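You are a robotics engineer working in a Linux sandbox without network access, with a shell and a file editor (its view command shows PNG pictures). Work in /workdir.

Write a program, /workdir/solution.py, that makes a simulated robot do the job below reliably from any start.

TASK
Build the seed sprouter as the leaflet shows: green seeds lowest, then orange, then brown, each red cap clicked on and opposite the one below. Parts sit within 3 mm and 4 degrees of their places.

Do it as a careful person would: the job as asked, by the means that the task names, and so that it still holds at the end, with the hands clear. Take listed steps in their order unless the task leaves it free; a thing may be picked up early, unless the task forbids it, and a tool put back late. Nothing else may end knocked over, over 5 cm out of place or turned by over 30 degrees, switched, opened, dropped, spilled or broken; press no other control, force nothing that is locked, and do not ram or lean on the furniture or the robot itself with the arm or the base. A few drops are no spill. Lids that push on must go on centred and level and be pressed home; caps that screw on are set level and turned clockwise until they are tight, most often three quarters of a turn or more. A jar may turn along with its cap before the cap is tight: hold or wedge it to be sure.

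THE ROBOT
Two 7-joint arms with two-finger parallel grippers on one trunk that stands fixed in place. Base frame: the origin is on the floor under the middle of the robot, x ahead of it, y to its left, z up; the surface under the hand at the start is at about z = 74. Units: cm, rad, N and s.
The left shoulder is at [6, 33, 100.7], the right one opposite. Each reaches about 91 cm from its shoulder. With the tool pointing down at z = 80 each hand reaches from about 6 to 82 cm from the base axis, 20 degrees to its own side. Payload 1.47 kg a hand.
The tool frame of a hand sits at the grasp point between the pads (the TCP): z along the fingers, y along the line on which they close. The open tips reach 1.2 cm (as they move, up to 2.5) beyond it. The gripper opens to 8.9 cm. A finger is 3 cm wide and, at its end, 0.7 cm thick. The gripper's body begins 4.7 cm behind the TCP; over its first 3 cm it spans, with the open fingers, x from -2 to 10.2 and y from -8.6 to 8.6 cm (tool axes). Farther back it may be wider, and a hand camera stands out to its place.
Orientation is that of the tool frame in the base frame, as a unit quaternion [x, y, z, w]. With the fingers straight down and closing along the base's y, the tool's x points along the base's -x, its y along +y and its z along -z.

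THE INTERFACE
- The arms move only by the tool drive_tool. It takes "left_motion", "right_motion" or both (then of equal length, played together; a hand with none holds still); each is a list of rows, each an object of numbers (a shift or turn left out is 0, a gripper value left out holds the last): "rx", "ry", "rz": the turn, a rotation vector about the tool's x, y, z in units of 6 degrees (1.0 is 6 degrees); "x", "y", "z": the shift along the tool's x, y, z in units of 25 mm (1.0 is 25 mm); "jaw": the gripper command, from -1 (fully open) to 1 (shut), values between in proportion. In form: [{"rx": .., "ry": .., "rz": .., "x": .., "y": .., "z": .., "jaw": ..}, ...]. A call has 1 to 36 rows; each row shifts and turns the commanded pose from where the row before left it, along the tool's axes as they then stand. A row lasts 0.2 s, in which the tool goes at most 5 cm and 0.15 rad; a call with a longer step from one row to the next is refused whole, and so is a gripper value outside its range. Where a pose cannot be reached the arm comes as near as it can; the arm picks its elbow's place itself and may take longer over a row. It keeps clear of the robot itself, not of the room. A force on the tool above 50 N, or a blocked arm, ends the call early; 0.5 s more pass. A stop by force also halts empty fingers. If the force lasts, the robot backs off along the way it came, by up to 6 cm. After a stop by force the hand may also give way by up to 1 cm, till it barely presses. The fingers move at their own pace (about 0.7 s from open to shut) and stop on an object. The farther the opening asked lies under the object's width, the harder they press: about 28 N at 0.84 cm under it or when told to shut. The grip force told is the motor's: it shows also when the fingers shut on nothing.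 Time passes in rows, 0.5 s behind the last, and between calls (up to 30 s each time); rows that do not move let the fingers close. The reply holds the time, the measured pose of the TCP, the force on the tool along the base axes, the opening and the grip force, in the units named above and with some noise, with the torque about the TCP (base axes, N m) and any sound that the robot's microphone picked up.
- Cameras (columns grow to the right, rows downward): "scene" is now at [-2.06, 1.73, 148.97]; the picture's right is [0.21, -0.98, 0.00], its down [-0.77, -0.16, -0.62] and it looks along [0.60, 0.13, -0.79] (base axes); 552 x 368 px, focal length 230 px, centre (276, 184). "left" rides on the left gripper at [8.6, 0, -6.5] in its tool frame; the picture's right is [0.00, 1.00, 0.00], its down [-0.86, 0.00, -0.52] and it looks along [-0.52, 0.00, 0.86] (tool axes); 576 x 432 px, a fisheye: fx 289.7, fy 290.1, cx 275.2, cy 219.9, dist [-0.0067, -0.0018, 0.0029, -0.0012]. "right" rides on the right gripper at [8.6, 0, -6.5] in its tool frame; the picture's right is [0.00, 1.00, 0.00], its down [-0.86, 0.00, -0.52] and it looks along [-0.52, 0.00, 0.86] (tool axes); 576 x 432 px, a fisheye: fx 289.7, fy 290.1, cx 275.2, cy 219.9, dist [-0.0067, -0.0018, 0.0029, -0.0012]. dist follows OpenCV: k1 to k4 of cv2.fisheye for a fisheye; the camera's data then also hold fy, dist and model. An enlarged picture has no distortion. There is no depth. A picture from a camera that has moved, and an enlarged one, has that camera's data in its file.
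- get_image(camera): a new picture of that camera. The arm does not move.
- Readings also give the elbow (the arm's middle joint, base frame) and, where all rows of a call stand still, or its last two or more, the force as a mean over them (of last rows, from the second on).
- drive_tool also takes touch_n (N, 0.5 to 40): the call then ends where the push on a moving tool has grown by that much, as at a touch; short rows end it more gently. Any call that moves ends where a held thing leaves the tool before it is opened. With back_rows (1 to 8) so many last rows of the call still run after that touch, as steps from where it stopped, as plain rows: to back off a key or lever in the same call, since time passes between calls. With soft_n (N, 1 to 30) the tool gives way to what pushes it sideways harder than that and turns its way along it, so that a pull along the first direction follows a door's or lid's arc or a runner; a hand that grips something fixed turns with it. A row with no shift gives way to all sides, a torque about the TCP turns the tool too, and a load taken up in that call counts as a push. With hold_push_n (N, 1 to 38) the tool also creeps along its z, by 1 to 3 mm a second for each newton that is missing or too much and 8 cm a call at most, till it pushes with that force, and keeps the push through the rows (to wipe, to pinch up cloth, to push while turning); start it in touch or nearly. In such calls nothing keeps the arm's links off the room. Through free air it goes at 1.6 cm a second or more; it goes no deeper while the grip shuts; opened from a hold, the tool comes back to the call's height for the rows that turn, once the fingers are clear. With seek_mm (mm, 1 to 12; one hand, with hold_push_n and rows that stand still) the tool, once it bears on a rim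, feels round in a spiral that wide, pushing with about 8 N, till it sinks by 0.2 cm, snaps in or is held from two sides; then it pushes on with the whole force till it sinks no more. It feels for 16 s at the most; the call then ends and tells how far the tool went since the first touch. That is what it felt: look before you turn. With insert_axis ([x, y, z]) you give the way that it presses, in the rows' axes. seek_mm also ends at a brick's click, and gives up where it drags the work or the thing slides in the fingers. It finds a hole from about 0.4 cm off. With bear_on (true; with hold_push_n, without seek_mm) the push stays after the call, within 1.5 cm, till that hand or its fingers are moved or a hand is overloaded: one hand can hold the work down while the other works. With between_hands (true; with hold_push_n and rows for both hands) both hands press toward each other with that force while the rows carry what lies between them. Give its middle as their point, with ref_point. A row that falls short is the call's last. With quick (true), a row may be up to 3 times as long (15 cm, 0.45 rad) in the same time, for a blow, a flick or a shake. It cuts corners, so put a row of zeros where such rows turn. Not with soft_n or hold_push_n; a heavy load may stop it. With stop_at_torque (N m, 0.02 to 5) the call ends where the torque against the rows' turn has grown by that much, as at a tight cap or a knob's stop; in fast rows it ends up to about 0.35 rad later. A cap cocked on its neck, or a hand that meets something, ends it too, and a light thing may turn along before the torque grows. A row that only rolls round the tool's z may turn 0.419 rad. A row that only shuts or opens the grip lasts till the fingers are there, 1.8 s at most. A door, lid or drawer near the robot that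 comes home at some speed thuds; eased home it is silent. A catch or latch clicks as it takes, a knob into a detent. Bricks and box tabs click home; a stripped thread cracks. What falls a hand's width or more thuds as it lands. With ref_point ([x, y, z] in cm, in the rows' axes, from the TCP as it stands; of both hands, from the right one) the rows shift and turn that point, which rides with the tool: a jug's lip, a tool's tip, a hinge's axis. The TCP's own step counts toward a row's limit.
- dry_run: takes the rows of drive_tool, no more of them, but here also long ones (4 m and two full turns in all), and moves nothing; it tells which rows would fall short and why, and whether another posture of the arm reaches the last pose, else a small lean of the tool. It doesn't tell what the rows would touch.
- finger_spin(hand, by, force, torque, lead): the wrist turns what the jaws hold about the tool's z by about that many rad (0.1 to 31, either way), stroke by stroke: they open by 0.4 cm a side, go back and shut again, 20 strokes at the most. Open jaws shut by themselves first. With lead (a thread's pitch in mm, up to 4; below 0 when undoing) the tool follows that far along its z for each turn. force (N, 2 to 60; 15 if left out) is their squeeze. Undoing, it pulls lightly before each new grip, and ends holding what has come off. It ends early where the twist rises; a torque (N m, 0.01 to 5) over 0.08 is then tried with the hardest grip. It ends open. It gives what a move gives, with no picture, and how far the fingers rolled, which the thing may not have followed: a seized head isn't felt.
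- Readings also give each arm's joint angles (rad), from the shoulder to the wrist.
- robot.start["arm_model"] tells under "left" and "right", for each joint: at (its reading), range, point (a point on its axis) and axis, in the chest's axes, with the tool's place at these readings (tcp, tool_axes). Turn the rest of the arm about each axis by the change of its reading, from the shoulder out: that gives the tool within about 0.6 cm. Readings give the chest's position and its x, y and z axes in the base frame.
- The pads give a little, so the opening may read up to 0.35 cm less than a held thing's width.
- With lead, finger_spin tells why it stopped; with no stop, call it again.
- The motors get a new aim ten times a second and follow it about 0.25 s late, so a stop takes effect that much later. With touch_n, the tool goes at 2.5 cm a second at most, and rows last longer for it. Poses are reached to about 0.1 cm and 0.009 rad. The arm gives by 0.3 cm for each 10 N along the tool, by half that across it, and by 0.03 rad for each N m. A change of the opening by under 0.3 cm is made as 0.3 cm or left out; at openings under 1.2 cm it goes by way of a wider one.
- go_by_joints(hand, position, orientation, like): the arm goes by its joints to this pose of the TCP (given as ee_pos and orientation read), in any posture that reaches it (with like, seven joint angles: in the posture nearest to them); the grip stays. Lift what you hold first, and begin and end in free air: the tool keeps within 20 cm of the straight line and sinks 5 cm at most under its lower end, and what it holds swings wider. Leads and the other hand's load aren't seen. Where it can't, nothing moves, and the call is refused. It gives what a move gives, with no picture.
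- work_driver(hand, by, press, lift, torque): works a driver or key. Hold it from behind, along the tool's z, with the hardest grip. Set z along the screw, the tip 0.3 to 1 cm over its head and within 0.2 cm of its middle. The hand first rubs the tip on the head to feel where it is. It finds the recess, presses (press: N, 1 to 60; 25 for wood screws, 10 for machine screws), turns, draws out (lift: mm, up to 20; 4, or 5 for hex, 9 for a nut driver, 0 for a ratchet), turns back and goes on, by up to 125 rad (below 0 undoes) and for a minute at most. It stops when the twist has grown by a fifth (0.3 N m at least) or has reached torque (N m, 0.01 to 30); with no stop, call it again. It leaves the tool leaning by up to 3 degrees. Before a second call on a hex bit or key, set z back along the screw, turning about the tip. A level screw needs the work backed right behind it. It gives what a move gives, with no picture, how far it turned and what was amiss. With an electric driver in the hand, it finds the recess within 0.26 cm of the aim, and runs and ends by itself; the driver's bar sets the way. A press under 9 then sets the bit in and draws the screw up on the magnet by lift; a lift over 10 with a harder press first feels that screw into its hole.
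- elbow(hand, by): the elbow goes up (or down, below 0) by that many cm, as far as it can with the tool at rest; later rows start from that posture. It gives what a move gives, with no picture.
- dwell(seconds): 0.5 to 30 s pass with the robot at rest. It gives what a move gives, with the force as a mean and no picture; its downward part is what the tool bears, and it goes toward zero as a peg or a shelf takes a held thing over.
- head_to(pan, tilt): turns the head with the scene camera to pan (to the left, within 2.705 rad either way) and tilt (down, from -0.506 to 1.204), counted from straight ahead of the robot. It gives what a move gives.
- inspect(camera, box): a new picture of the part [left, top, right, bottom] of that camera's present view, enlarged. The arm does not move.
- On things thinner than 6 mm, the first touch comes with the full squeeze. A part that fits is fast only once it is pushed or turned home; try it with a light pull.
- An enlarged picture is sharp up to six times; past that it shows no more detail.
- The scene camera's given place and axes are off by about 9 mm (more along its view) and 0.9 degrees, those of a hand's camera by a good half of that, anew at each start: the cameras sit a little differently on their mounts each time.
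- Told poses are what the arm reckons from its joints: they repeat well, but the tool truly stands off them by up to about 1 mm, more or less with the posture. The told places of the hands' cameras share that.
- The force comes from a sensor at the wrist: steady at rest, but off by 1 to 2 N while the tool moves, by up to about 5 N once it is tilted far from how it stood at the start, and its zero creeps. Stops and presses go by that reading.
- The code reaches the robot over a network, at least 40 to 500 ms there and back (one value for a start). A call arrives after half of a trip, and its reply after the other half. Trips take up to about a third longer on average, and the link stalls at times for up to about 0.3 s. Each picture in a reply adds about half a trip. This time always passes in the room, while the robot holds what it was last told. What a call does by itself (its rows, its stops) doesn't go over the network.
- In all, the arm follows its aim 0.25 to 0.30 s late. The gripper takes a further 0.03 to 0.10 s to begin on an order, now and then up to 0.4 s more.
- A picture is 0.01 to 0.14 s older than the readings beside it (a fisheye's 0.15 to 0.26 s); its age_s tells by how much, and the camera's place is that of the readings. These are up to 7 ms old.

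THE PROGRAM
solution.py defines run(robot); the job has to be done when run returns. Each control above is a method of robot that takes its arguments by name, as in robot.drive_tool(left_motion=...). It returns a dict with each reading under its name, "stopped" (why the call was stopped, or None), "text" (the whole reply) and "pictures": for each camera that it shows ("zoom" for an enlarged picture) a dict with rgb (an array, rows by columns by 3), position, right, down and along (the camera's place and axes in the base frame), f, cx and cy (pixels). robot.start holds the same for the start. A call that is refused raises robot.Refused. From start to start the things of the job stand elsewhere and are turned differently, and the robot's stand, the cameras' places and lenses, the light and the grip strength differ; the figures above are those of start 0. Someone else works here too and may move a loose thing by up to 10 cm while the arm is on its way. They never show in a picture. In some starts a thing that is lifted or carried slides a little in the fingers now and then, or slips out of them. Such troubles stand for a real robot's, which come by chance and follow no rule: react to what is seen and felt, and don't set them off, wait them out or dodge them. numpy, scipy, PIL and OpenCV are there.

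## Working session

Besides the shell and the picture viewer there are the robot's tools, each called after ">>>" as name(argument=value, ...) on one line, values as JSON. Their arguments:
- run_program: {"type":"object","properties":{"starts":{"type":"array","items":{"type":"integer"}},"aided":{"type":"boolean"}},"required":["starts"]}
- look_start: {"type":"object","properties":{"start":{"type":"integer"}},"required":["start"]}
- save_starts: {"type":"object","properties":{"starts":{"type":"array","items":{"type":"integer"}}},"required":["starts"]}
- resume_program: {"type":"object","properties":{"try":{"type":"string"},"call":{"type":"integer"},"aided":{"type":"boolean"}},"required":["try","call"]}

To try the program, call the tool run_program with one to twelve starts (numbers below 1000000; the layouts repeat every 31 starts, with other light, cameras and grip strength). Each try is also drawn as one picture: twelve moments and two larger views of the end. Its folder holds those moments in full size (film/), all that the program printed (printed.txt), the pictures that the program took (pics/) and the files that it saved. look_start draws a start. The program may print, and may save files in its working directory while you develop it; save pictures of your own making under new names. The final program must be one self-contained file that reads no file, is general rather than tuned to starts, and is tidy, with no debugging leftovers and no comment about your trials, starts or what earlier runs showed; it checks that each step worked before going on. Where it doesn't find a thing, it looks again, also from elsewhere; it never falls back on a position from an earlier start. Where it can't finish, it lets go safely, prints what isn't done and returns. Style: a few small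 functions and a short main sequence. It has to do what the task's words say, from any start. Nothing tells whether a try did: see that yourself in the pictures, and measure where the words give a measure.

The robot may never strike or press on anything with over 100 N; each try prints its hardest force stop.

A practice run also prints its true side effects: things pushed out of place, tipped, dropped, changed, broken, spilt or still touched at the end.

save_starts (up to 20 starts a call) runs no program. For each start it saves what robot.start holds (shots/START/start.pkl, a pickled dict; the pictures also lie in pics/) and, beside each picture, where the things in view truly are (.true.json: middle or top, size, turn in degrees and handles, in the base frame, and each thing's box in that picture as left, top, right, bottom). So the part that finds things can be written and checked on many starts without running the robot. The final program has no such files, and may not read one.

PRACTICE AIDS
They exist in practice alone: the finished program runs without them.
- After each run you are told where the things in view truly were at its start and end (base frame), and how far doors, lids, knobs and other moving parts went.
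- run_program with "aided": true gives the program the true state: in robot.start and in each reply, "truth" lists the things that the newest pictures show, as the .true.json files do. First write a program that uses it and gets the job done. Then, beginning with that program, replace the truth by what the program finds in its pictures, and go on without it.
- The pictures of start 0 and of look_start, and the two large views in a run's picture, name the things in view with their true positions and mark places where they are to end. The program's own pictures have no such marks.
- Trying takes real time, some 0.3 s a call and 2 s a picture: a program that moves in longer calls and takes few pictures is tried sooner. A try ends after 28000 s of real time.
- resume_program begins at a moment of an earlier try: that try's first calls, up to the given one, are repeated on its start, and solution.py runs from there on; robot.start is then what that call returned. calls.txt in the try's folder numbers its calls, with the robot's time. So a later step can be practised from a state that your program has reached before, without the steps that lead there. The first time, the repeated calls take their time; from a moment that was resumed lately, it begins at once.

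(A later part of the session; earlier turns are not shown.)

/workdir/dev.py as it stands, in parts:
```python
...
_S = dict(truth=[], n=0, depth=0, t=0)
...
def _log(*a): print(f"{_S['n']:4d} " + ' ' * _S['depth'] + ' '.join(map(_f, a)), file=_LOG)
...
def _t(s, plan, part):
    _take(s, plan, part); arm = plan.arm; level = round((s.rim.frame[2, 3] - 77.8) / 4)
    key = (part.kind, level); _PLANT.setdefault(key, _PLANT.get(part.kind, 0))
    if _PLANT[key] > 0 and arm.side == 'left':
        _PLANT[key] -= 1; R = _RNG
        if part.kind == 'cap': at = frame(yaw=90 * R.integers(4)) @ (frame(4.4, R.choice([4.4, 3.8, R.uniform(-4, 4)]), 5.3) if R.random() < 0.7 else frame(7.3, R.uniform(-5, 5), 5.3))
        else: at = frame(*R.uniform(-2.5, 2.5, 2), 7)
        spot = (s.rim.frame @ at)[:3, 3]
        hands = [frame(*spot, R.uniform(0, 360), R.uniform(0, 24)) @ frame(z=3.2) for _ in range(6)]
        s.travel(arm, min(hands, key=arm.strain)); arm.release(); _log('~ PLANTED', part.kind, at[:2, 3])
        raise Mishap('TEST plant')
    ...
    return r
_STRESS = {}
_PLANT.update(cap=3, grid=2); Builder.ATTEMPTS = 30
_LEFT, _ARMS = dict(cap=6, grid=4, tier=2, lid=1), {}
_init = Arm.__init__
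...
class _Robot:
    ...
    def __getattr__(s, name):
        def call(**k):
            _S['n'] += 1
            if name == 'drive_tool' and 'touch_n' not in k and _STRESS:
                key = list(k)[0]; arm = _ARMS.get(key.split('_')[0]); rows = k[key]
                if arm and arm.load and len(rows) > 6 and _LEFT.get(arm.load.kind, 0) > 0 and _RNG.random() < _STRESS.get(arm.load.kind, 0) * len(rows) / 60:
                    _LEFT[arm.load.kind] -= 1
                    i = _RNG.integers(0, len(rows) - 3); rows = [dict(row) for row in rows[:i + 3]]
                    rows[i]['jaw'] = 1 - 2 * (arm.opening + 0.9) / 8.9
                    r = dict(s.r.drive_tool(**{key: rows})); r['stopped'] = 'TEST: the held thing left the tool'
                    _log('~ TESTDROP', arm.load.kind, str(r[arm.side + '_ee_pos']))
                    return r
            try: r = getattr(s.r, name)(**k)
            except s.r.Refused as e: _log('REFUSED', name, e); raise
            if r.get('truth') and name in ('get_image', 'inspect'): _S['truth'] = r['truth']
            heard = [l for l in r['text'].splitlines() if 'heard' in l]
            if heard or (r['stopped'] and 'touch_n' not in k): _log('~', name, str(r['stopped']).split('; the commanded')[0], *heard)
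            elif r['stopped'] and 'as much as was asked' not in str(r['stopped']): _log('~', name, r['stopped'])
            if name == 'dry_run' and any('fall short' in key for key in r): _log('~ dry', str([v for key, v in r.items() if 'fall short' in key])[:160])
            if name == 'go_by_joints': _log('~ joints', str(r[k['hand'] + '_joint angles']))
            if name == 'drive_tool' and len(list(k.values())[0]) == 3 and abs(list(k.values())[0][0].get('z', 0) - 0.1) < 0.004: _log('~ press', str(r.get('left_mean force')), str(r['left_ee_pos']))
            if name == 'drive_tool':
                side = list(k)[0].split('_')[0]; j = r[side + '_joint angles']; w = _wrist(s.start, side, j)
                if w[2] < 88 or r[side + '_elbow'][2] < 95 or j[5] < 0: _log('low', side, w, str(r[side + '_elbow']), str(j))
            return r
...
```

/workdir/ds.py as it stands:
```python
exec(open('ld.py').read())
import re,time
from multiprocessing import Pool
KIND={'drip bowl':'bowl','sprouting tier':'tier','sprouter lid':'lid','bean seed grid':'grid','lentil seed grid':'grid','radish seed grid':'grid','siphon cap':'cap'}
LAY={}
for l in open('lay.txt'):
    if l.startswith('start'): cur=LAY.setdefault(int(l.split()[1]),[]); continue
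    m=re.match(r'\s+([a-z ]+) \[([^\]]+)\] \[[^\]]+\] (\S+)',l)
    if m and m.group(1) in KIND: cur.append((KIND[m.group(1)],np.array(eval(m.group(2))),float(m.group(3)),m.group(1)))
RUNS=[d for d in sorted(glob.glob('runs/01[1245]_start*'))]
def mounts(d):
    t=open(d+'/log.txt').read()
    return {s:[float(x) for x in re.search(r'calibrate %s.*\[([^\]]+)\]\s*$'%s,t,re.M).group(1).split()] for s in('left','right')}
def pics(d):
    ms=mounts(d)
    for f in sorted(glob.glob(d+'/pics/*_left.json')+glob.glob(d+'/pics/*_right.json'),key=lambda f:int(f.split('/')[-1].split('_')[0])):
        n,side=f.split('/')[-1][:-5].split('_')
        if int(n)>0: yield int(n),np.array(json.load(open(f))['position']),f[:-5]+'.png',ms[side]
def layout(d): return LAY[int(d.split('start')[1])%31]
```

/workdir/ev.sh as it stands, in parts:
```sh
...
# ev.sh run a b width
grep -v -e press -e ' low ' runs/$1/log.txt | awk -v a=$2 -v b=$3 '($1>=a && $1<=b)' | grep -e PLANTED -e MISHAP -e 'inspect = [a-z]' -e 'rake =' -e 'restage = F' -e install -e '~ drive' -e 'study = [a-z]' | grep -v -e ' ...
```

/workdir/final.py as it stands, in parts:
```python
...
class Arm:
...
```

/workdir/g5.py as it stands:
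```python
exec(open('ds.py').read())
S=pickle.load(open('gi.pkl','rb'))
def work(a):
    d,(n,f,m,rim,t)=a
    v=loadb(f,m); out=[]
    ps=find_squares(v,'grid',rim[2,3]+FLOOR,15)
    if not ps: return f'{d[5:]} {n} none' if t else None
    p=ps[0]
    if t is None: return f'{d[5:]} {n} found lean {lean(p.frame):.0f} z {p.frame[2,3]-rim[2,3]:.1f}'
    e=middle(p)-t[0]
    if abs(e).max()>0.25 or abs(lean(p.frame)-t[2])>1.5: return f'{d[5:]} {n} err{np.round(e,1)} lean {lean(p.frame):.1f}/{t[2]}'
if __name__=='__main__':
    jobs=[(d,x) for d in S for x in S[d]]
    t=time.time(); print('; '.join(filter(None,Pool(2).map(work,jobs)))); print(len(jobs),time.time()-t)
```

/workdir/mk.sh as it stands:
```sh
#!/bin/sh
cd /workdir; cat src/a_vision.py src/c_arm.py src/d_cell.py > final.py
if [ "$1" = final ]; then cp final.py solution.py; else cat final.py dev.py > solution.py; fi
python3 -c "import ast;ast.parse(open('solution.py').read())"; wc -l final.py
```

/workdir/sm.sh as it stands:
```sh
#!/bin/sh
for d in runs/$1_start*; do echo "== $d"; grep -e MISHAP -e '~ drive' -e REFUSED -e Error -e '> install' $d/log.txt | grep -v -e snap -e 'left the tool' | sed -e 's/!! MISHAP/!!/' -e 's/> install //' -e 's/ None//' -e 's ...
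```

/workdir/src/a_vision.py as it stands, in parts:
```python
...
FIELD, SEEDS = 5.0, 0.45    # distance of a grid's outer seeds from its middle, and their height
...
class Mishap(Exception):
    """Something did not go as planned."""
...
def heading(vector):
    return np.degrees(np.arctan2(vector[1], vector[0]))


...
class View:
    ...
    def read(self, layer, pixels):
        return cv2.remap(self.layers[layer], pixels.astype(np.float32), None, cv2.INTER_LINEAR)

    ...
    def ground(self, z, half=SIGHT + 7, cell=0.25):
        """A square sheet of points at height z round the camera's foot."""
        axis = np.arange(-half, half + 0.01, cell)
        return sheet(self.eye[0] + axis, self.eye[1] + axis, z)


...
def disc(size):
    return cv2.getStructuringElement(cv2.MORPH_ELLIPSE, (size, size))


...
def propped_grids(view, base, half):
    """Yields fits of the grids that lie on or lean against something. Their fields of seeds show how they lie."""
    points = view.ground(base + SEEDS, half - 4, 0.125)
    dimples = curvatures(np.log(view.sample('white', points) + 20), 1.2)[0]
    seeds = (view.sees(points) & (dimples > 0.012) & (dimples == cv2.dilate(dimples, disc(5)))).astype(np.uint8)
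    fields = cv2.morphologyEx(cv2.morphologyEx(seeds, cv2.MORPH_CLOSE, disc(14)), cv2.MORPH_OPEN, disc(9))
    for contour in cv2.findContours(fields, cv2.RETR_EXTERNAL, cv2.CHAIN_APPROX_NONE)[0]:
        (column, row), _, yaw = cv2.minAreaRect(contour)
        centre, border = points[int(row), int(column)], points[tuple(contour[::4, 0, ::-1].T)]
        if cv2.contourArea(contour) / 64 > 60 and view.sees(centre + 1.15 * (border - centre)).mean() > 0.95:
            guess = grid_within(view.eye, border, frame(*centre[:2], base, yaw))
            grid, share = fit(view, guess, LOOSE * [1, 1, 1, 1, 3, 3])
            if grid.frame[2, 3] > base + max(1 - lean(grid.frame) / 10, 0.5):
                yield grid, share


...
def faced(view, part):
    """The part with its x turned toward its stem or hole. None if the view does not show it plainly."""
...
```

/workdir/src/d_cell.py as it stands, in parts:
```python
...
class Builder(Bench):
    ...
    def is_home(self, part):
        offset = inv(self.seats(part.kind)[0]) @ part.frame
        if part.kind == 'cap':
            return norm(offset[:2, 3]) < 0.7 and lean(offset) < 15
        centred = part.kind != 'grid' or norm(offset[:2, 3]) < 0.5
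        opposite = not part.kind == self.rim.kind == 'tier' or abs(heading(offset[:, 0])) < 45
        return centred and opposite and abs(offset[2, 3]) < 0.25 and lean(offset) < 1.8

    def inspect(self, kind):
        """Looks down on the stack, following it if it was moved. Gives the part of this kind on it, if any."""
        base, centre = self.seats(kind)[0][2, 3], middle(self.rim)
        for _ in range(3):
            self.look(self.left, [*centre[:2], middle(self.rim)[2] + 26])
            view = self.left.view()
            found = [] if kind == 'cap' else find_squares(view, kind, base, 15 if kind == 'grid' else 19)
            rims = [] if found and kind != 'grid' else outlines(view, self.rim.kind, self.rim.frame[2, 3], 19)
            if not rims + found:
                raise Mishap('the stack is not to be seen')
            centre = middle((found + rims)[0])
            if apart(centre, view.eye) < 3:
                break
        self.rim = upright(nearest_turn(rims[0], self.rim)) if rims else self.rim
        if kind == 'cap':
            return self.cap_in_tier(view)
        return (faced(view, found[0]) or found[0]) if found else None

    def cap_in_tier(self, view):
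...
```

```bash
cd /workdir && python3 - <<'EOF'
p='src/a_vision.py'; s=open(p).read()
s=s.replace("view.ground(base + SEEDS, half - 4, 0.125)","view.ground(base + SEEDS, half, 0.125)")
s=s.replace("cv2.MORPH_OPEN, disc(9))","cv2.MORPH_OPEN, disc(23))")
open(p,'w').write(s)
EOF
./mk.sh; python3 g5.py | tr ';' '\n' | grep -v 'found lean'
```

```text
1126 final.py
016_start36 500 err[ 0.1 -0.   4. ] lean 0.1/0.0
 017_start14 741 err[ 0.   0.1 -0.1] lean 41.0/38.0
 017_start37 1246 err[ 1.2  1.3 -5.5] lean 0.8/0.0
 017_start37 1252 err[ 0.8  0.8 -3.4] lean 0.9/0.0
 017_start37 1259 err[ 1.1  1.3 -5.4] lean 0.3/0.0
 017_start37 1265 err[ 1.1  1.3 -5.2] lean 0.6/0.0
 017_start37 1271 err[ 1.1  1.3 -5.3] lean 0.4/0.0
 017_start37 1284 err[ 1.1  1.3 -5.2] lean 0.4/0.0
 017_start37 1290 err[ 0.7  0.7 -3.3] lean 1.3/0.0
 017_start37 1297 err[ 1.2  1.3 -5.4] lean 1.2/0.0
 017_start37 1303 err[ 1.3  1.3 -5.4] lean 2.6/0.0
 017_start37 1405 err[ 1.2  1.2 -5.3] lean 0.8/0.0
185 76.43592667579651
```

```bash
cd /workdir && python3 - <<'EOF'
p='src/d_cell.py'; s=open(p).read()
s=s.replace("""        return (faced(view, found[0]) or found[0]) if found else None
""","""        if found and not faced(view, found[0]):
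            raise Mishap(f'the {kind} on the stack is not seen plainly')
        return faced(view, found[0]) if found else None
""")
s=s.replace("""        opposite = not part.kind == self.rim.kind == 'tier' or abs(heading(offset[:, 0])) < 45
        return centred and opposite and""","""        facing = part.kind == 'lid' or self.rim.kind == 'bowl' or abs(heading(offset[:, 0])) < 45
        return centred and facing and""")
open(p,'w').write(s)
s=open('dev.py').read()
s=s.replace("_PLANT.update(cap=3, grid=2); Builder.ATTEMPTS = 30","_PLANT.update(cap=4, grid=4); Builder.ATTEMPTS = 40; _STEPS = 3")
s=s.replace("_LEFT, _ARMS =","""_install = Builder.install
def _in(s, *a):
    _S['steps'] = _S.get('steps', 0) + 1
    if _S['steps'] > _STEPS: raise Mishap('TEST end')
    _install(s, *a)
Builder.install = _in
_drive = Arm.drive
def _d(s, rows, **k):
    r = _drive(s, rows, **k)
    if 'hold_push_n' in k: _log('rake drag', str(r)[:80], s.hand, 'F', s.force)
    return r
Arm.drive = _d
_LEFT, _ARMS =""")
open('dev.py','w').write(s)
EOF
./mk.sh
```

```text
1128 final.py
```

>>> run_program(starts=[14,37,39,41], aided=true)

```text
start 14: the program ran to its end; ended at 1077 s after 511 calls; force stops 0; side effects: none; picture: runs/018_start14/film.png
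truly, at the start (base frame, cm): drip bowl middle [58.7, 8.4, 76.2], turned -15.0 degrees; sprouting tier middle [47.5, 41.5, 77.1], turned -81.0 degrees; bean seed grid middle [51.6, -6.8, 76.1], turned 92.0 degrees; sprouting tier middle [46.8, 24.5, 77.1], turned 11.0 degrees; lentil seed grid middle [68.7, -8.8, 76.1], turned -90.0 degrees; sprouting tier middle [67.3, 44.2, 77.1], turned -101.0 degrees; radish seed grid middle [68.6, -27.3, 76.1], turned -73.0 degrees; sprouter lid middle [65.0, 28.6, 76.4], turned -81.0 degrees; siphon cap middle [56.3, -17.4, 75.7], turned -30.0 degrees; siphon cap middle [43.6, -35.2, 74.9], turned -114.0 degrees; siphon cap middle [56.3, -24.2, 76.0], turned -90.0 degrees; tier board middle [56.3, 35.1, 74.4], turned -81.0 degrees; seed board middle [61.0, -16.5, 74.4], turned -90.0 degrees
truly, at the end (base frame, cm): drip bowl middle [58.5, 9.4, 76.2], turned -15.0 degrees; sprouting tier middle [47.5, 41.5, 77.1], turned -81.0 degrees; bean seed grid middle [58.5, 9.5, 79.9], turned 75.0 degrees; sprouting tier middle [58.5, 9.4, 80.2], turned 75.0 degrees; lentil seed grid middle [68.7, -8.8, 76.1], turned -90.0 degrees; sprouting tier middle [67.3, 44.2, 77.1], turned -101.0 degrees; radish seed grid middle [68.6, -27.3, 76.1], turned -73.0 degrees; sprouter lid middle [65.0, 28.6, 76.4], turned -81.0 degrees; siphon cap middle [41.0, -4.3, 74.9], turned 41.0 degrees; siphon cap middle [43.6, -35.2, 74.9], turned -114.0 degrees; siphon cap middle [59.4, 12.7, 79.8], turned 65.0 degrees; tier board middle [56.3, 35.1, 74.4], turned -81.0 degrees
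truly, parts that move: light switch rocker turns from -7 (shut) to 7 (open) degrees: -7 at the start, -7 to -7 on the way, -7 at the end
Stopped, as TEST end. Not done: tier, cap, orange grid, tier, cap, brown grid, lid
calls 511 cpu 145

start 37: the program ran to its end; ended at 1179 s after 550 calls; force stops 0; side effects: none; picture: runs/018_start37/film.png
truly, at the start (base frame, cm): drip bowl middle [57.4, 23.8, 76.2], turned -178.0 degrees; sprouting tier middle [53.3, 55.2, 77.1], turned -90.0 degrees; bean seed grid middle [52.7, 9.4, 76.1], turned 84.0 degrees; sprouting tier middle [53.3, 39.8, 77.1], turned -90.0 degrees; lentil seed grid middle [68.7, 6.2, 76.1], turned -90.0 degrees; sprouting tier middle [71.2, 56.9, 77.1], turned -55.0 degrees; radish seed grid middle [65.7, -8.7, 76.1], turned 171.0 degrees; sprouter lid middle [68.7, 39.8, 76.4], turned -90.0 degrees; siphon cap middle [43.3, -3.3, 74.9], turned 151.0 degrees; siphon cap middle [49.3, -9.3, 75.7], turned -175.0 degrees; siphon cap middle [56.3, -9.2, 76.0], turned -90.0 degrees; seed board middle [61.0, -1.5, 74.4], turned -90.0 degrees
truly, at the end (base frame, cm): drip bowl middle [57.5, 23.6, 76.2], turned -178.0 degrees; sprouting tier middle [53.3, 55.2, 77.1], turned -90.0 degrees; bean seed grid middle [57.4, 23.7, 79.9], turned -88.0 degrees; sprouting tier middle [57.5, 23.6, 80.2], turned -88.0 degrees; lentil seed grid middle [68.7, 6.2, 76.1], turned -90.0 degrees; sprouting tier middle [71.2, 56.9, 77.1], turned -55.0 degrees; radish seed grid middle [65.7, -8.7, 76.1], turned 171.0 degrees; sprouter lid middle [68.7, 39.8, 76.4], turned -90.0 degrees; siphon cap middle [48.5, -22.2, 74.9], turned -162.0 degrees; siphon cap middle [57.6, 20.2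, 79.8], turned -63.0 degrees; siphon cap middle [56.3, -9.2, 76.0], turned -90.0 degrees; tier board middle [61.0, 47.5, 74.4], turned -90.0 degrees
Stopped, as TEST end. Not done: tier, cap, orange grid, tier, cap, brown grid, lid
calls 550 cpu 143

start 39: the program ran to its end; ended at 949 s after 481 calls; force stops 0; side effects: none; picture: runs/018_start39/film.png
truly, at the start (base frame, cm): drip bowl middle [57.5, 18.0, 76.2], turned -90.0 degrees; sprouting tier middle [53.3, 50.2, 77.1], turned -90.0 degrees; bean seed grid middle [47.6, 2.9, 76.1], turned 128.0 degrees; sprouting tier middle [53.1, 32.0, 77.1], turned 94.0 degrees; lentil seed grid middle [69.9, -1.5, 76.1], turned -91.0 degrees; sprouting tier middle [69.3, 53.6, 77.1], turned 106.0 degrees; radish seed grid middle [72.7, -18.3, 76.1], turned 127.0 degrees; sprouter lid middle [68.7, 34.8, 76.4], turned -90.0 degrees; siphon cap middle [52.5, -12.3, 75.7], turned 171.0 degrees; siphon cap middle [46.6, -20.7, 75.7], turned -161.0 degrees; siphon cap middle [60.3, -12.6, 75.7], turned 113.0 degrees; seed board middle [61.0, -6.5, 74.4], turned -90.0 degrees; tier board middle [61.0, 42.5, 74.4], turned -90.0 degrees
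truly, at the end (base frame, cm): drip bowl middle [57.6, 18.1, 76.2], turned -90.0 degrees; sprouting tier middle [53.3, 50.2, 77.1], turned -90.0 degrees; bean seed grid middle [57.8, 18.3, 79.9], turned 90.0 degrees; sprouting tier middle [57.7, 18.1, 80.2], turned 90.0 degrees; lentil seed grid middle [69.9, -1.5, 76.1], turned -91.0 degrees; sprouting tier middle [69.3, 53.6, 77.1], turned 106.0 degrees; radish seed grid middle [72.7, -18.3, 76.1], turned 127.0 degrees; sprouter lid middle [68.7, 34.8, 76.4], turned -90.0 degrees; siphon cap middle [57.7, 21.5, 79.8], turned 22.0 degrees; siphon cap middle [46.5, -20.3, 75.7], turned 106.0 degrees; siphon cap middle [60.7, -12.5, 75.7], turned 18.0 degrees; tier board middle [61.0, 42.5, 74.4], turned -90.0 degrees
Stopped, as TEST end. Not done: tier, cap, orange grid, tier, cap, brown grid, lid
calls 481 cpu 116

start 41: the program ran to its end; ended at 868 s after 435 calls; force stops 0; side effects: none; picture: runs/018_start41/film.png
truly, at the start (base frame, cm): drip bowl middle [57.3, 28.6, 76.2], turned -90.0 degrees; sprouting tier middle [52.9, 61.1, 77.1], turned -89.0 degrees; bean seed grid middle [49.1, 14.2, 76.1], turned 101.0 degrees; sprouting tier middle [48.3, 46.2, 77.1], turned -1.0 degrees; lentil seed grid middle [68.7, 11.2, 76.1], turned -90.0 degrees; sprouting tier middle [72.3, 64.4, 77.1], turned -103.0 degrees; radish seed grid middle [72.7, -7.1, 76.1], turned 10.0 degrees; sprouter lid middle [68.4, 45.8, 76.4], turned -89.0 degrees; siphon cap middle [51.5, 2.0, 75.7], turned -1.0 degrees; siphon cap middle [48.4, -17.6, 74.9], turned -144.0 degrees; siphon cap middle [59.1, -4.1, 75.7], turned 145.0 degrees; seed board middle [61.0, 3.5, 74.4], turned -90.0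 degrees
truly, at the end (base frame, cm): drip bowl middle [57.5, 28.4, 76.2], turned -90.0 degrees; sprouting tier middle [52.9, 61.1, 77.1], turned -89.0 degrees; bean seed grid middle [57.5, 28.6, 79.9], turned -90.0 degrees; sprouting tier middle [57.5, 28.5, 80.2], turned -90.0 degrees; lentil seed grid middle [68.7, 11.2, 76.1], turned -90.0 degrees; sprouting tier middle [72.3, 64.4, 77.1], turned -103.0 degrees; radish seed grid middle [72.7, -7.1, 76.1], turned 10.0 degrees; sprouter lid middle [68.4, 45.8, 76.4], turned -89.0 degrees; siphon cap middle [57.5, 25.1, 79.8], turned 8.0 degrees; siphon cap middle [48.4, -17.6, 74.9], turned -144.0 degrees; siphon cap middle [59.4, -3.8, 75.7], turned 53.0 degrees; tier board middle [60.7, 53.5, 74.4], turned -89.0 degrees
Stopped, as TEST end. Not done: tier, cap, orange grid, tier, cap, brown grid, lid
calls 435 cpu 102
```

```bash
cd /workdir; for d in runs/018_*; do echo "== $d"; grep -e PLANTED -e MISHAP -e 'rake' -e 'restage = F' -e 'inspect = [a-z]' $d/log.txt | grep -v -e 'TEST plant' | sed -e 's/  */ /g' -e 's/< //; s/inspect = //; s/~ PLANTED/P/; s/([^)]*)//' | cut -c1-75 | tr '\n' ';'; echo; done
```

```text
== runs/018_start14
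 86 tier err[ 0.12 0.01 -0.03] 0.3 tt0; 130 P cap [-7.3 1.8]; 154 P cap [-3.8 4.4]; 158 cap err[-0. -0.02 -0.01] -3.9 tt88; 173 P cap [-3.8 4.4]; 177 cap err[ 0. 0.12 -0.01] 5.2 tt88; 188 rake drag None [55.4 12.5 82.8 75.9 0.1 -0.2] F [ 0.7 -0.7 3.7]; 189 rake = True; 194 cap err[-0.02 0.09 -0.01] 0.6 tt88; 238 P cap [-3.8 4.4]; 242 cap err[ 0.1 -0.17 -0.01] -0.6 tt89; 253 rake drag None [60.8 7.4 82.6 75.5 -0.2 0.4] F [0. 0.5 1.5]; 254 rake = True; 258 cap err[ 0.06 -0.16 0. ] 2.1 tt89; 269 rake drag None [60. 7.7 82.8 75.5 0.4 0.2] F [-0.7 -0.4 3.5]; 270 rake = True; 274 cap err[ 0.13 -0.1 -0. ] -0.7 tt89; 328 cap err[ 0.09 0.03 -0.21] 10.2 tt0; 345 cap err[ 0.08 0.04 -0.02] 12.3 tt0; 360 P grid [1.6 1.64]; 422 grid:green err[ 0.1 0.05 -0.05] -1.8 tt31; 433 !! MISHAP take the grid slipped out of the fingers; 437 !! MISHAP inspect the grid on the stack is not seen plainly; 440 grid:green err[0.11 0.05 0.02] 0.1 tt0; 452 P grid [-1.66 -0.45]; 455 grid:green err[0.06 0.01 0. ] -0.1 tt0; 467 P grid [-0.19 -2. ]; 470 grid:green err[ 0.09 -0.04 0.02] -0.3 tt0; 482 P grid [ 2.31 -1.86]; 488 grid:green err[ 0.14 -0.03 -0.01] 0.3 tt0; 508 grid:green err[ 0.12 0.02 -0. ] 0.1 tt0;
== runs/018_start37
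 73 tier err[ 0.07 0.03 -0.06] -0.4 tt0; 144 P cap [-4.4 -4.4]; 148 cap err[ 0.06 -0.07 -0.05] 5.4 tt88; 163 P cap [4.4 3.8]; 167 cap err[-0.09 0.05 -0.05] -0.5 tt90; 178 rake drag None [ 55.9 24.4 82.3 -178.1 -0.1 -0. ] F [-0.2 0. 0. ]; 179 rake = True; 183 cap err[-0.13 0.01 -0.05] -0.1 tt89; 194 rake drag None [ 56.1 24.8 82.8 -178.5 0. 0. ] F [-0.8 -0.8 4.7]; 195 rake = True; 199 cap err[-0.05 0.05 -0.03] -0.7 tt90; 214 P cap [7.3 4.58]; 239 P cap [-3.8 4.4]; 243 cap err[-0.03 -0. -0.04] -11.1 tt180; 334 !! MISHAP take the cap slipped out of the fingers; 422 cap err[-0.07 -0.08 -0.23] -30.6 tt0; 440 cap err[-0.03 -0.1 -0.03] -30.6 tt0; 453 !! MISHAP take the grid slipped out of the fingers; 471 !! MISHAP take the grid slipped out of the fingers; 492 P grid [-2.01 -0.96]; 495 grid:green err[ 0.08 0.02 -0.06] 0.1 tt9; 507 P grid [ 1.76 -1.56]; 510 grid:green err[ 0.03 0.04 -0.03] -0.2 tt0; 522 P grid [-1.46 2.32]; 525 !! MISHAP inspect the grid on the stack is not seen plainly; 528 grid:green err[ 0.11 0.01 -0.01] 0.1 tt0; 548 grid:green err[ 0.09 -0.03 -0.1 ] -0.4 tt0;
== runs/018_start39
 79 tier err[-0.02 -0.04 -0.08] 0.0 tt0; 125 P cap [ 3.8 -4.4]; 129 cap err[-0.01 0.05 -0.09] 2.7 tt89; 144 P cap [ 4.4 -4.4]; 148 cap err[ 0. 0.16 -0.11] -0.6 tt90; 159 rake drag None [59.2 21.2 82.7 90.6 0.1 0.1] F [-0.3 0.8 2.5]; 160 rake = True; 164 cap err[ 0.01 0.2 -0.11] -0.8 tt88; 175 rake drag None [60.7 19.9 82. 90.4 -0.2 0.7] F [-1. -0.4 -3.4]; 176 rake = True; 180 cap err[ 0. 0.1 -0.11] 1.5 tt88; 191 rake drag None [60.8 19.5 82.6 89.8 0. 0. ] F [-1. -0.7 3.4]; 192 rake = True; 196 cap err[ 0. 0.17 -0.08] -0.4 tt88; 207 rake drag None [60.9 19.8 82.8 90. -0.3 -0.2] F [-0.7 -0.1 2.7]; 208 rake = True; 212 cap err[-0.07 0.1 -0.09] -2.0 tt89; 223 rake drag None [60.8 19.2 82.8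 90.2 -0.1 -0.2] F [-1.9 0. 4.5]; 224 rake = True; 228 cap err[ 0.09 0.1 -0.11] 3.9 tt88; 243 P cap [-4.4 -0.81]; 247 cap err[ 0.03 -0.03 -0.08] 0.8 tt88; 290 P cap [-3.8 4.4]; 294 cap err[-0.12 -0.05 -0.09] 1.0 tt88; 373 cap err[-0.01 0.02 -0.3 ] -27.1 tt0; 392 cap err[-0.05 0.02 -0.1 ] -24.4 tt0; 407 P grid [1.64 0.48]; 410 grid:green err[-0.06 -0.04 -0.04] -0.4 tt0; 422 P grid [-2.43 1.08]; 425 grid:green err[-0.03 -0.05 -0.01] -0.0 tt0; 437 P grid [-1.42 -2.35]; 443 grid:green err[-0.05 -0. -0.02] 0.1 tt0; 455 P grid [ 2.31 -1.21]; 458 grid:green err[0. 0. 0.02] -0.3 tt0; 479 grid:green err[-0.06 -0.04 -0.09] -0.0 tt0;
== runs/018_start41
 73 tier err[ 0.04 -0.09 -0.11] -0.0 tt0; 116 P cap [-4.4 4.4]; 120 cap err[ 0.1 -0.16 -0.08] -5.6 tt88; 136 P cap [-7.3 0.51]; 161 P cap [-7.3 -4.29]; 187 P cap [-4.4 -3.01]; 191 cap err[-0.07 -0.14 -0.09] -3.4 tt88; 202 rake drag None [ 55.5 31.5 82.8 -179.9 0.1 0.1] F [-0.1 0.5 3.1]; 203 rake = True; 207 cap err[-0.01 -0.04 -0.13] 0.0 tt90; 249 !! MISHAP take the fingers missed the cap; 335 cap err[-0.02 -0.18 -0.31] -11.7 tt0; 350 cap err[ 0.03 -0.15 -0.09] -9.4 tt0; 365 P grid [-2.21 1.52]; 368 grid:green err[ 0.07 -0.04 -0.05] 0.3 tt0; 380 P grid [1.53 0.4 ]; 383 grid:green err[ 0.06 -0.15 -0.03] -0.4 tt0; 395 P grid [-1.9 0.49]; 398 grid:green err[ 0.09 -0.14 -0.04] -0.4 tt0; 410 P grid [-2.25 1.36]; 413 grid:green err[ 0.09 -0.06 -0.05] -0.5 tt0; 433 grid:green err[ 0. -0.09 -0.06] 0.1 tt0;
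```

```bash
cd /workdir && grep -v -e press -e ' low ' runs/018_start14/log.txt | awk '$1>=358 && $1<=440' | grep -v 'scan' | cut -c1-170; echo; grep -v -e press -e ' low ' runs/018_start41/log.txt | awk '$1>=207 && $1<=275' | grep -v scan| cut -c1-170
```

```text
 360   ~ PLANTED grid [1.6  1.64]
 360   !! MISHAP take TEST plant
 363  < inspect = None
 370  < study = grid:orange(68.69 -8.94 76.03 | -89.9 -0.1 0.2) err[-0.01 -0.14 -0.07] 0.1 tt0
 373  < study = grid:brown(68.65 -27.46 76.03 | -73.2 -0.0 -0.1) err[ 0.05 -0.16 -0.07] -0.2 tt0
 401  < study = grid:orange(68.72 -8.98 76.03 | -89.9 0.2 0.2) err[ 0.02 -0.18 -0.07] 0.1 tt0
 422  < inspect = grid:green(58.10 10.45 83.25 | 93.2 -34.2 11.9) err[ 0.1   0.05 -0.05] -1.8 tt31
 423   ~ dry ['row 1, 2, 3 (row 1: joint 1 at its end (1 is at the shoulder); short by 0.7 cm and 0.087 rad; another posture of the arm reaches the last pose)']
 424   ~ dry ['row 2, 3, 4 (row 2: joint 1 at its end (1 is at the shoulder); short by 0.5 cm and 0.14 rad; another posture of the arm reaches the last pose)']
 425  < plan = left grip[ 0.6  0.   3.7  0.  24.  -0. ] goal[58.5  9.3 78.6 75.   0.   0. ]
 428   fit KNOWN grid:green(58.17 10.27 83.10 | 93.6 -34.2 11.8) err[ 0.17 -0.13 -0.2 ] -1.4 tt31 share 0.66 step [ 0.07 -0.18 -0.15  0.41 -0.08 -0.05]
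 430   < feel [ 58.7   9.5  85.4  98.5 -10.6   9.9] = -0.16 off [-0.01 -0.05] F [-0.7 -0.3 -0.4]
 433   ~ drive_tool stopped in row 9 (left hand): the held thing left the tool
 433   !! MISHAP take the grid slipped out of the fingers
 437   !! MISHAP inspect the grid on the stack is not seen plainly
 440  < inspect = grid:green(57.91 10.35 83.82 | 100.1 0.3 0.3) err[0.11 0.05 0.02] 0.1 tt0

 207  < inspect = cap(55.19 31.26 79.37 | 106.0 90.1 0.0) err[-0.01 -0.04 -0.13] 0.0 tt90
 207  < plan = None
 210   < plan = None
 211   < plan = left grip[  -1.8   -0.     0.3    0.    89.9 -180. ] goal[  37.7    0.8   75.3 -160.2   89.9 -176.2]
 214    fit KNOWN cap(55.40 31.02 79.16 | 106.0 90.1 0.0) err[ 0.2  -0.28 -0.34] 0.0 tt90 share 0.64 step [ 0.22 -0.24 -0.21 -0.03 -0.01  0.  ]
 216    < feel [ 55.7  30.2  81.  -74.   -0.    0. ] = 0.08 off [ 0.01 -0.05] F [0.1 0.3 1.6]
 223    < feel [  38.     0.9   75.6 -164.     0.     0. ] 0.12 2.50 = 0.88 off [-0.02  0.  ] F [0.  0.5 0.3]
 225  < restage = True
 228  < inspect = None
 235  < study = cap(39.17 1.11 74.80 | 16.0 89.2 0.0) err[-0.03 -0.19 -0.1 ] 0.0 tt90
 235  < plan = None
 240   < plan = right grip[ -1.9   0.    2.1 180.   74.2   0. ] goal[ 39.    8.4  74.6 105.   13.2   0. ]
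 243    fit KNOWN cap(38.95 1.14 74.85 | 16.3 89.2 0.0) err[-0.25 -0.16 -0.05] 0.3 tt90 share 1.00 step [-0.22  0.03  0.05  0.26  0.02 -0.01]
 245    < feel [  39.7    1.4   76.8 -163.7  -15.    -0. ] = 0.03 off [ 0.05 -0.01] F [-0.7 -0.1  0.4]
 249    !! MISHAP take the fingers missed the cap
 254  < inspect = None
 261  < study = cap(34.03 7.62 74.83 | -114.0 88.9 0.0) err[ 0.03 -0.08 -0.07] 5.0 tt88
 261  < plan = None
 264   < plan = None
 265   < plan = left grip[ -1.8   0.    1.2  -0.1 -88.9  -0. ] goal[40.5 -0.6 75.3 69.4 88.9  3.3]
 268    fit KNOWN cap(34.08 7.53 74.88 | -113.9 88.9 0.0) err[ 0.08 -0.17 -0.02] 5.1 tt88 share 0.99 step [ 0.05 -0.09  0.05  0.05  0.    0.  ]
 270    < feel [  34.1    7.5   76.7 -113.9    0.    -0. ] = -0.03 off [-0.01 -0.05] F [0.2 0.4 0.2]
```

```bash
cd /workdir && sed -i 's/^_PLANT.update(cap=4, grid=4); Builder.ATTEMPTS = 40; _STEPS = 3/_STEPS = 99/; s/^_STRESS = {}/_STRESS = dict(cap=0.2, grid=0.5, tier=0.7, lid=0.8)/' dev.py && sed -i 's/dict(cap=6, grid=4, tier=2, lid=1)/dict(cap=3, grid=3, tier=3, lid=2)/' dev.py && grep -n -e '^_STRESS' -e '^_STEPS' -e '^_LEFT' dev.py && ./mk.sh
```

```text
86:_STRESS = dict(cap=0.2, grid=0.5, tier=0.7, lid=0.8)
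87:_STEPS = 99
100:_LEFT, _ARMS = dict(cap=3, grid=3, tier=3, lid=2), {}
1128 final.py
```

>>> run_program(starts=[62,63,64,65,67,69], aided=true)

```text
start 62: the program ran to its end; ended at 3649 s after 1592 calls; force stops 0; side effects: none; picture: runs/019_start62/film.png
truly, at the start (base frame, cm): drip bowl middle [64.2, 18.5, 76.2], turned -92.0 degrees; sprouting tier middle [50.3, 51.8, 77.1], turned -83.0 degrees; bean seed grid middle [46.8, 1.7, 76.1], turned 28.0 degrees; sprouting tier middle [49.0, 35.1, 77.1], turned 124.0 degrees; lentil seed grid middle [66.2, -0.4, 76.1], turned 163.0 degrees; sprouting tier middle [64.4, 51.9, 77.1], turned 3.0 degrees; radish seed grid middle [74.4, -14.8, 76.1], turned 87.0 degrees; sprouter lid middle [67.5, 38.4, 76.4], turned -83.0 degrees; siphon cap middle [48.2, -10.8, 75.7], turned 66.0 degrees; siphon cap middle [41.0, -16.6, 74.9], turned -99.0 degrees; siphon cap middle [60.9, -10.1, 75.7], turned 48.0 degrees; seed board middle [61.0, -6.5, 74.4], turned -90.0 degrees; tier board middle [58.9, 45.1, 74.4], turned -83.0 degrees
truly, at the end (base frame, cm): drip bowl middle [63.1, 19.4, 76.2], turned -91.0 degrees; sprouting tier middle [63.0, 19.4, 84.2], turned -91.0 degrees; sprouting tier middle [63.0, 19.4, 80.2], turned 89.0 degrees; sprouting tier middle [63.0, 19.3, 88.2], turned 89.0 degrees; radish seed grid middle [74.4, -14.8, 76.1], turned 87.0 degrees; sprouter lid middle [67.5, 38.4, 76.4], turned -83.0 degrees; siphon cap middle [14.7, -6.1, 5.8], turned 163.0 degrees; tier board middle [58.9, 45.1, 74.4], turned -83.0 degrees
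Stopped, as no cap is to be found where it can be taken. Not done: cap, brown grid, lid
calls 1592 cpu 756

start 63: the program ran to its end; ended at 1040 s after 515 calls; force stops 0; side effects: none; picture: runs/019_start63/film.png
truly, at the start (base frame, cm): drip bowl middle [57.7, 27.7, 76.2], turned -89.0 degrees; sprouting tier middle [53.2, 59.2, 77.1], turned -92.0 degrees; bean seed grid middle [47.5, 13.1, 76.1], turned -12.0 degrees; sprouting tier middle [48.3, 43.8, 77.1], turned -1.0 degrees; lentil seed grid middle [64.3, 13.0, 76.1], turned 71.0 degrees; sprouting tier middle [68.5, 58.7, 77.1], turned -92.0 degrees; radish seed grid middle [73.0, -6.3, 76.1], turned -170.0 degrees; sprouter lid middle [68.1, 43.3, 76.4], turned -92.0 degrees; siphon cap middle [46.7, 0.0, 75.7], turned -18.0 degrees; siphon cap middle [40.4, -7.2, 74.9], turned 173.0 degrees; siphon cap middle [59.3, -7.7, 75.7], turned 62.0 degrees; seed board middle [61.0, 3.5, 74.4], turned -90.0 degrees
truly, at the end (base frame, cm): drip bowl middle [58.3, 28.0, 76.2], turned -89.0 degrees; sprouting tier middle [58.5, 28.1, 84.2], turned -179.0 degrees; sprouting tier middle [58.4, 28.1, 80.2], turned 1.0 degrees; sprouting tier middle [58.5, 28.2, 88.2], turned 1.0 degrees; sprouter lid middle [58.4, 28.1, 91.5], turned -89.0 degrees; siphon cap middle [61.9, 28.3, 87.8], turned 27.0 degrees; tier board middle [60.6, 51.2, 74.4], turned -92.0 degrees
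calls 515 cpu 108

start 64: the program ran to its end; ended at 3453 s after 1514 calls; force stops 3, the hardest at 57 N; side effects: none; picture: runs/019_start64/film.png
truly, at the start (base frame, cm): drip bowl middle [63.9, 17.9, 76.2], turned 89.0 degrees; sprouting tier middle [47.9, 50.4, 77.1], turned -84.0 degrees; bean seed grid middle [53.3, 1.2, 76.1], turned -90.0 degrees; sprouting tier middle [49.5, 35.1, 77.1], turned -84.0 degrees; lentil seed grid middle [67.3, -0.7, 76.1], turned -4.0 degrees; sprouting tier middle [63.2, 52.1, 77.1], turned -84.0 degrees; radish seed grid middle [68.3, -17.4, 76.1], turned 75.0 degrees; sprouter lid middle [64.8, 36.7, 76.4], turned -84.0 degrees; siphon cap middle [56.9, -13.5, 75.7], turned -163.0 degrees; siphon cap middle [54.1, -24.8, 74.9], turned -76.0 degrees; siphon cap middle [56.5, -17.7, 75.7], turned -40.0 degrees; tier board middle [56.4, 43.6, 74.4], turned -84.0 degrees; seed board middle [61.0, -6.5, 74.4], turned -90.0 degrees; sprouter leaflet middle [88.0, 18.0, 87.3], turned -90.0 degrees
truly, at the end (base frame, cm): drip bowl middle [64.2, 17.8, 76.2], turned 90.0 degrees; sprouting tier middle [64.3, 21.5, 88.7], turned -90.0 degrees; sprouting tier middle [64.2, 17.7, 80.2], turned -90.0 degrees; lentil seed grid middle [64.3, 17.7, 83.9], turned 90.0 degrees; sprouting tier middle [64.2, 17.8, 84.2], turned 90.0 degrees; radish seed grid middle [57.9, 43.8, 76.0], turned 71.0 degrees; sprouter lid middle [64.9, 36.7, 76.4], turned -84.0 degrees; siphon cap middle [64.3, 18.1, 88.0], turned 7.0 degrees; tier board middle [56.4, 43.6, 74.4], turned -84.0 degrees
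truly, parts that move: light switch rocker turns from -7 (shut) to 7 (open) degrees: -7 at the start, -7 to -7 on the way, -7 at the end
Stopped, as no grid is to be found where it can be taken. Not done: brown grid, lid
calls 1514 cpu 539

start 65: the program ran to its end; ended at 1524 s after 702 calls; force stops 0; side effects: none; picture: runs/019_start65/film.png
truly, at the start (base frame, cm): drip bowl middle [57.5, 27.2, 76.2], turned 75.0 degrees; sprouting tier middle [55.6, 59.3, 77.1], turned -87.0 degrees; bean seed grid middle [58.3, 11.2, 76.1], turned -90.0 degrees; sprouting tier middle [51.7, 45.3, 77.1], turned 178.0 degrees; lentil seed grid middle [73.7, 11.2, 76.1], turned -90.0 degrees; sprouting tier middle [74.5, 61.9, 77.1], turned 157.0 degrees; radish seed grid middle [77.7, -8.4, 76.1], turned -77.0 degrees; sprouter lid middle [71.9, 44.7, 76.4], turned -87.0 degrees; siphon cap middle [55.3, -3.4, 75.7], turned 41.0 degrees; siphon cap middle [55.3, -9.6, 75.7], turned 68.0 degrees; siphon cap middle [61.3, -4.2, 76.0], turned -90.0 degrees; seed board middle [66.0, 3.5, 74.4], turned -90.0 degrees
truly, at the end (base frame, cm): drip bowl middle [57.5, 27.3, 76.2], turned 75.0 degrees; sprouting tier middle [57.5, 27.4, 84.2], turned -15.0 degrees; sprouting tier middle [57.4, 27.3, 80.2], turned 165.0 degrees; sprouting tier middle [57.4, 27.4, 88.2], turned 165.0 degrees; sprouter lid middle [57.4, 27.3, 91.5], turned -105.0 degrees; siphon cap middle [54.1, 28.3, 87.8], turned -105.0 degrees; tier board middle [63.7, 52.0, 74.4], turned -87.0 degrees
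truly, parts that move: light switch rocker turns from -7 (shut) to 7 (open) degrees: -7 at the start, -7 to -7 on the way, -7 at the end
calls 702 cpu 165

start 67: the program ran to its end; ended at 1482 s after 644 calls; force stops 0; side effects: none; picture: runs/019_start67/film.png
truly, at the start (base frame, cm): drip bowl middle [62.5, 28.0, 76.2], turned -90.0 degrees; sprouting tier middle [54.1, 60.3, 77.1], turned -85.0 degrees; bean seed grid middle [58.5, 12.8, 76.1], turned -90.0 degrees; sprouting tier middle [52.8, 44.0, 77.1], turned 129.0 degrees; lentil seed grid middle [73.9, 12.8, 76.1], turned -90.0 degrees; sprouting tier middle [71.4, 64.4, 77.1], turned 39.0 degrees; radish seed grid middle [78.8, -7.4, 76.1], turned -23.0 degrees; sprouter lid middle [70.9, 46.5, 76.4], turned -85.0 degrees; siphon cap middle [56.5, 4.2, 75.7], turned -158.0 degrees; siphon cap middle [49.2, -5.6, 74.9], turned -166.0 degrees; siphon cap middle [67.3, -0.4, 75.7], turned -4.0 degrees; seed board middle [66.2, 5.1, 74.4], turned -90.0 degrees
truly, at the end (base frame, cm): drip bowl middle [63.0, 28.3, 76.2], turned -90.0 degrees; sprouting tier middle [63.0, 28.4, 84.2], turned -90.0 degrees; sprouting tier middle [63.0, 28.3, 80.2], turned 90.0 degrees; sprouting tier middle [63.0, 28.4, 88.2], turned 90.0 degrees; sprouter lid middle [63.0, 28.3, 91.5], turned -90.0 degrees; siphon cap middle [63.0, 31.8, 87.8], turned -69.0 degrees; tier board middle [62.5, 53.4, 74.4], turned -85.0 degrees
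calls 644 cpu 144

start 69: the program ran to its end; ended at 1049 s after 494 calls; force stops 0; side effects: none; picture: runs/019_start69/film.png
truly, at the start (base frame, cm): drip bowl middle [63.8, 18.5, 76.2], turned -7.0 degrees; sprouting tier middle [53.3, 50.2, 77.1], turned -90.0 degrees; bean seed grid middle [51.1, 2.0, 76.1], turned -145.0 degrees; sprouting tier middle [46.6, 34.2, 77.1], turned 53.0 degrees; lentil seed grid middle [68.7, 1.2, 76.1], turned -90.0 degrees; sprouting tier middle [68.7, 50.2, 77.1], turned -90.0 degrees; radish seed grid middle [68.7, -14.2, 76.1], turned -90.0 degrees; sprouter lid middle [65.2, 35.9, 76.4], turned 82.0 degrees; siphon cap middle [57.5, -9.9, 75.7], turned 74.0 degrees; siphon cap middle [43.2, -23.9, 74.9], turned -152.0 degrees; siphon cap middle [56.3, -14.2, 76.0], turned -90.0 degrees; seed board middle [61.0, -6.5, 74.4], turned -90.0 degrees; tier board middle [61.0, 42.5, 74.4], turned -90.0 degrees
truly, at the end (base frame, cm): drip bowl middle [64.3, 18.4, 76.2], turned -7.0 degrees; sprouting tier middle [64.2, 18.5, 84.2], turned -97.0 degrees; sprouting tier middle [64.2, 18.5, 80.2], turned 83.0 degrees; sprouting tier middle [64.2, 18.4, 88.2], turned 83.0 degrees; sprouter lid middle [64.2, 18.4, 91.5], turned 83.0 degrees; siphon cap middle [64.6, 21.8, 87.8], turned -92.0 degrees; tier board middle [61.0, 42.5, 74.4], turned -90.0 degrees
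truly, parts that move: light switch rocker turns from -7 (shut) to 7 (open) degrees: -7 at the start, -7 to -7 on the way, -7 at the end
calls 494 cpu 108
```

```bash
cd /workdir; for d in runs/019_*; do echo "== $d"; grep -e TESTDROP -e MISHAP -e '~ drive' -e '> install' -e 'rake =' $d/log.txt | grep -v -e snap -e 'TEST:' | sed -e 's/  */ /g; s/!! MISHAP/!!/; s/> install //; s/ None//; s/~ TESTDROP/DROP/' | cut -c1-90 | tr '\n' ';' | cut -c1-1900; echo; done
```

```text
== runs/019_start62
 56 tier; 87 cap; 127 DROP cap [36.04, 5.44, 80.99]; 127 !! take the cap slipped out of the fingers; 147 !! take the fingers missed the cap; 195 grid green; 219 tier; 232 DROP tier [51.02, 35.52, 91.65]; 232 !! fit_in the tier slipped out of the fingers; 262 cap; 332 grid orange; 345 DROP grid [63.26, 8.83, 97.86]; 345 !! fit_in the grid slipped out of the fingers; 374 tier; 393 DROP tier [63.05, 13.41, 95.47]; 393 !! fit_in the tier slipped out of the fingers; 416 cap; 437 DROP cap [39.33, -0.48, 86.2]; 437 !! set_down the cap slipped out of the fingers; 438 ~ drive_tool heard: thud;1590 !! install no cap is to be found where it can be taken;

== runs/019_start63
 50 tier; 73 cap; 145 grid green; 169 tier; 193 cap; 234 DROP cap [38.88, 0.43, 81.92]; 234 !! take the cap slipped out of the fingers; 280 grid orange; 303 tier; 316 DROP tier [52.0, 38.22, 95.28]; 316 !! fit_in the tier slipped out of the fingers; 346 cap; 417 grid brown; 456 DROP grid [56.04, -1.44, 81.87]; 456 !! take the grid slipped out of the fingers; 486 lid;

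== runs/019_start64
 59 tier; 83 cap; 182 grid green; 205 tier; 218 DROP tier [60.19, 37.77, 92.08]; 218 !! fit_in the tier slipped out of the fingers; 231 !! take the tier is no longer where it was seen; 250 DROP tier [66.81, 41.56, 90.76]; 250 !! fit_in the tier slipped out of the fingers; 268 !! take the fingers met something on their way to the tier; 298 cap; 341 DROP cap [62.61, 27.48, 98.56]; 341 !! fit_in the cap slipped out of the fingers; 445 grid orange; 469 tier; 481 DROP tier [57.19, 48.08, 85.87]; 481 !! take the tier slipped out of the fingers; 511 cap; 523 ~ drive_tool stopped in row 12 (left hand): the force on the tool passed its limit at; 523 !! rake the left arm was stopped: stopped in row 12 (left hand): the force on the too; 540 ~ drive_tool stopped in row 3 (left hand): the force on the tool passed its limit at ; 540 !! rake the left arm was stopped: stopped in row 3 (left hand): the force on the tool; 564 ~ drive_tool stopped in row 3 (left hand): the force on the tool passed its limit at ; 564 !! rake the left arm was stopped: stopped in row 3 (left hand): the force on the tool; 587 < rake = True; 606 !! take the fingers met something on their way to the cap; 726 grid brown; 742 !! take the fingers met something on their way to the grid; 765 !! take the fingers met something on their way to the grid; 788 !! take the fingers met something on their way to the grid; 838 DROP grid [58.16, -2.49, 87.79]; 838 !! fit_in the grid slipped out of the fingers;1013 !! fit_in the stack is no longer where it was seen;1014 DROP grid [64.39, 21.38, 97.22];1014 !! set_down the grid slipped out of the fingers;1512 !! install no grid is to be found where it can be taken;

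== runs/019_start65
 50 tier; 73 cap; 114 DROP cap [45.6, 25.43, 93.69]; 114 !! fit_in the cap slipped out of the fingers; 163 !! take the fingers missed the cap; 265 grid green; 288 tier; 312 cap; 383 grid orange; 395 DROP grid [73.73, 11.37, 80.0]; 395 !! take the grid slipped out of the fingers; 425 tier; 482 cap; 524 grid brown; 562 DROP grid [39.46, 1.88, 80.12]; 562 !! take the grid slipped out of the fingers; 581 DROP grid [39.54, 1.98, 80.17]; 581 !! take the grid slipped out of the fingers; 641 !! fit_in the grid does not go into its place; 676 lid;

== runs/019_start67
 7 !! calibrate no grid or lid is to be seen; 59 tier; 82 cap; 179 grid green; 202 tier; 226 cap; 323 grid orange; 346 tier; 404 cap; 532 grid brown; 571 ~ drive_tool stopped in row 4 (left hand): the held thing left the tool; 571 !! fit_in the grid slipped out of the fingers; 590 DROP grid [57.96, 13.77, 99.26]; 590 !! fit_in the grid slipped out of the fingers; 619 lid;

== runs/019_start69
 57 tier; 80 cap; 98 !! take the fingers missed the cap; 148 grid green; 171 tier; 202 cap; 221 ~ drive_tool stopped in row 36 (right hand): the held thing left the tool; 221 !! set_down the cap slipped out of the fingers; 300 grid orange; 324 tier; 348 cap; 417 grid brown; 469 lid;
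```

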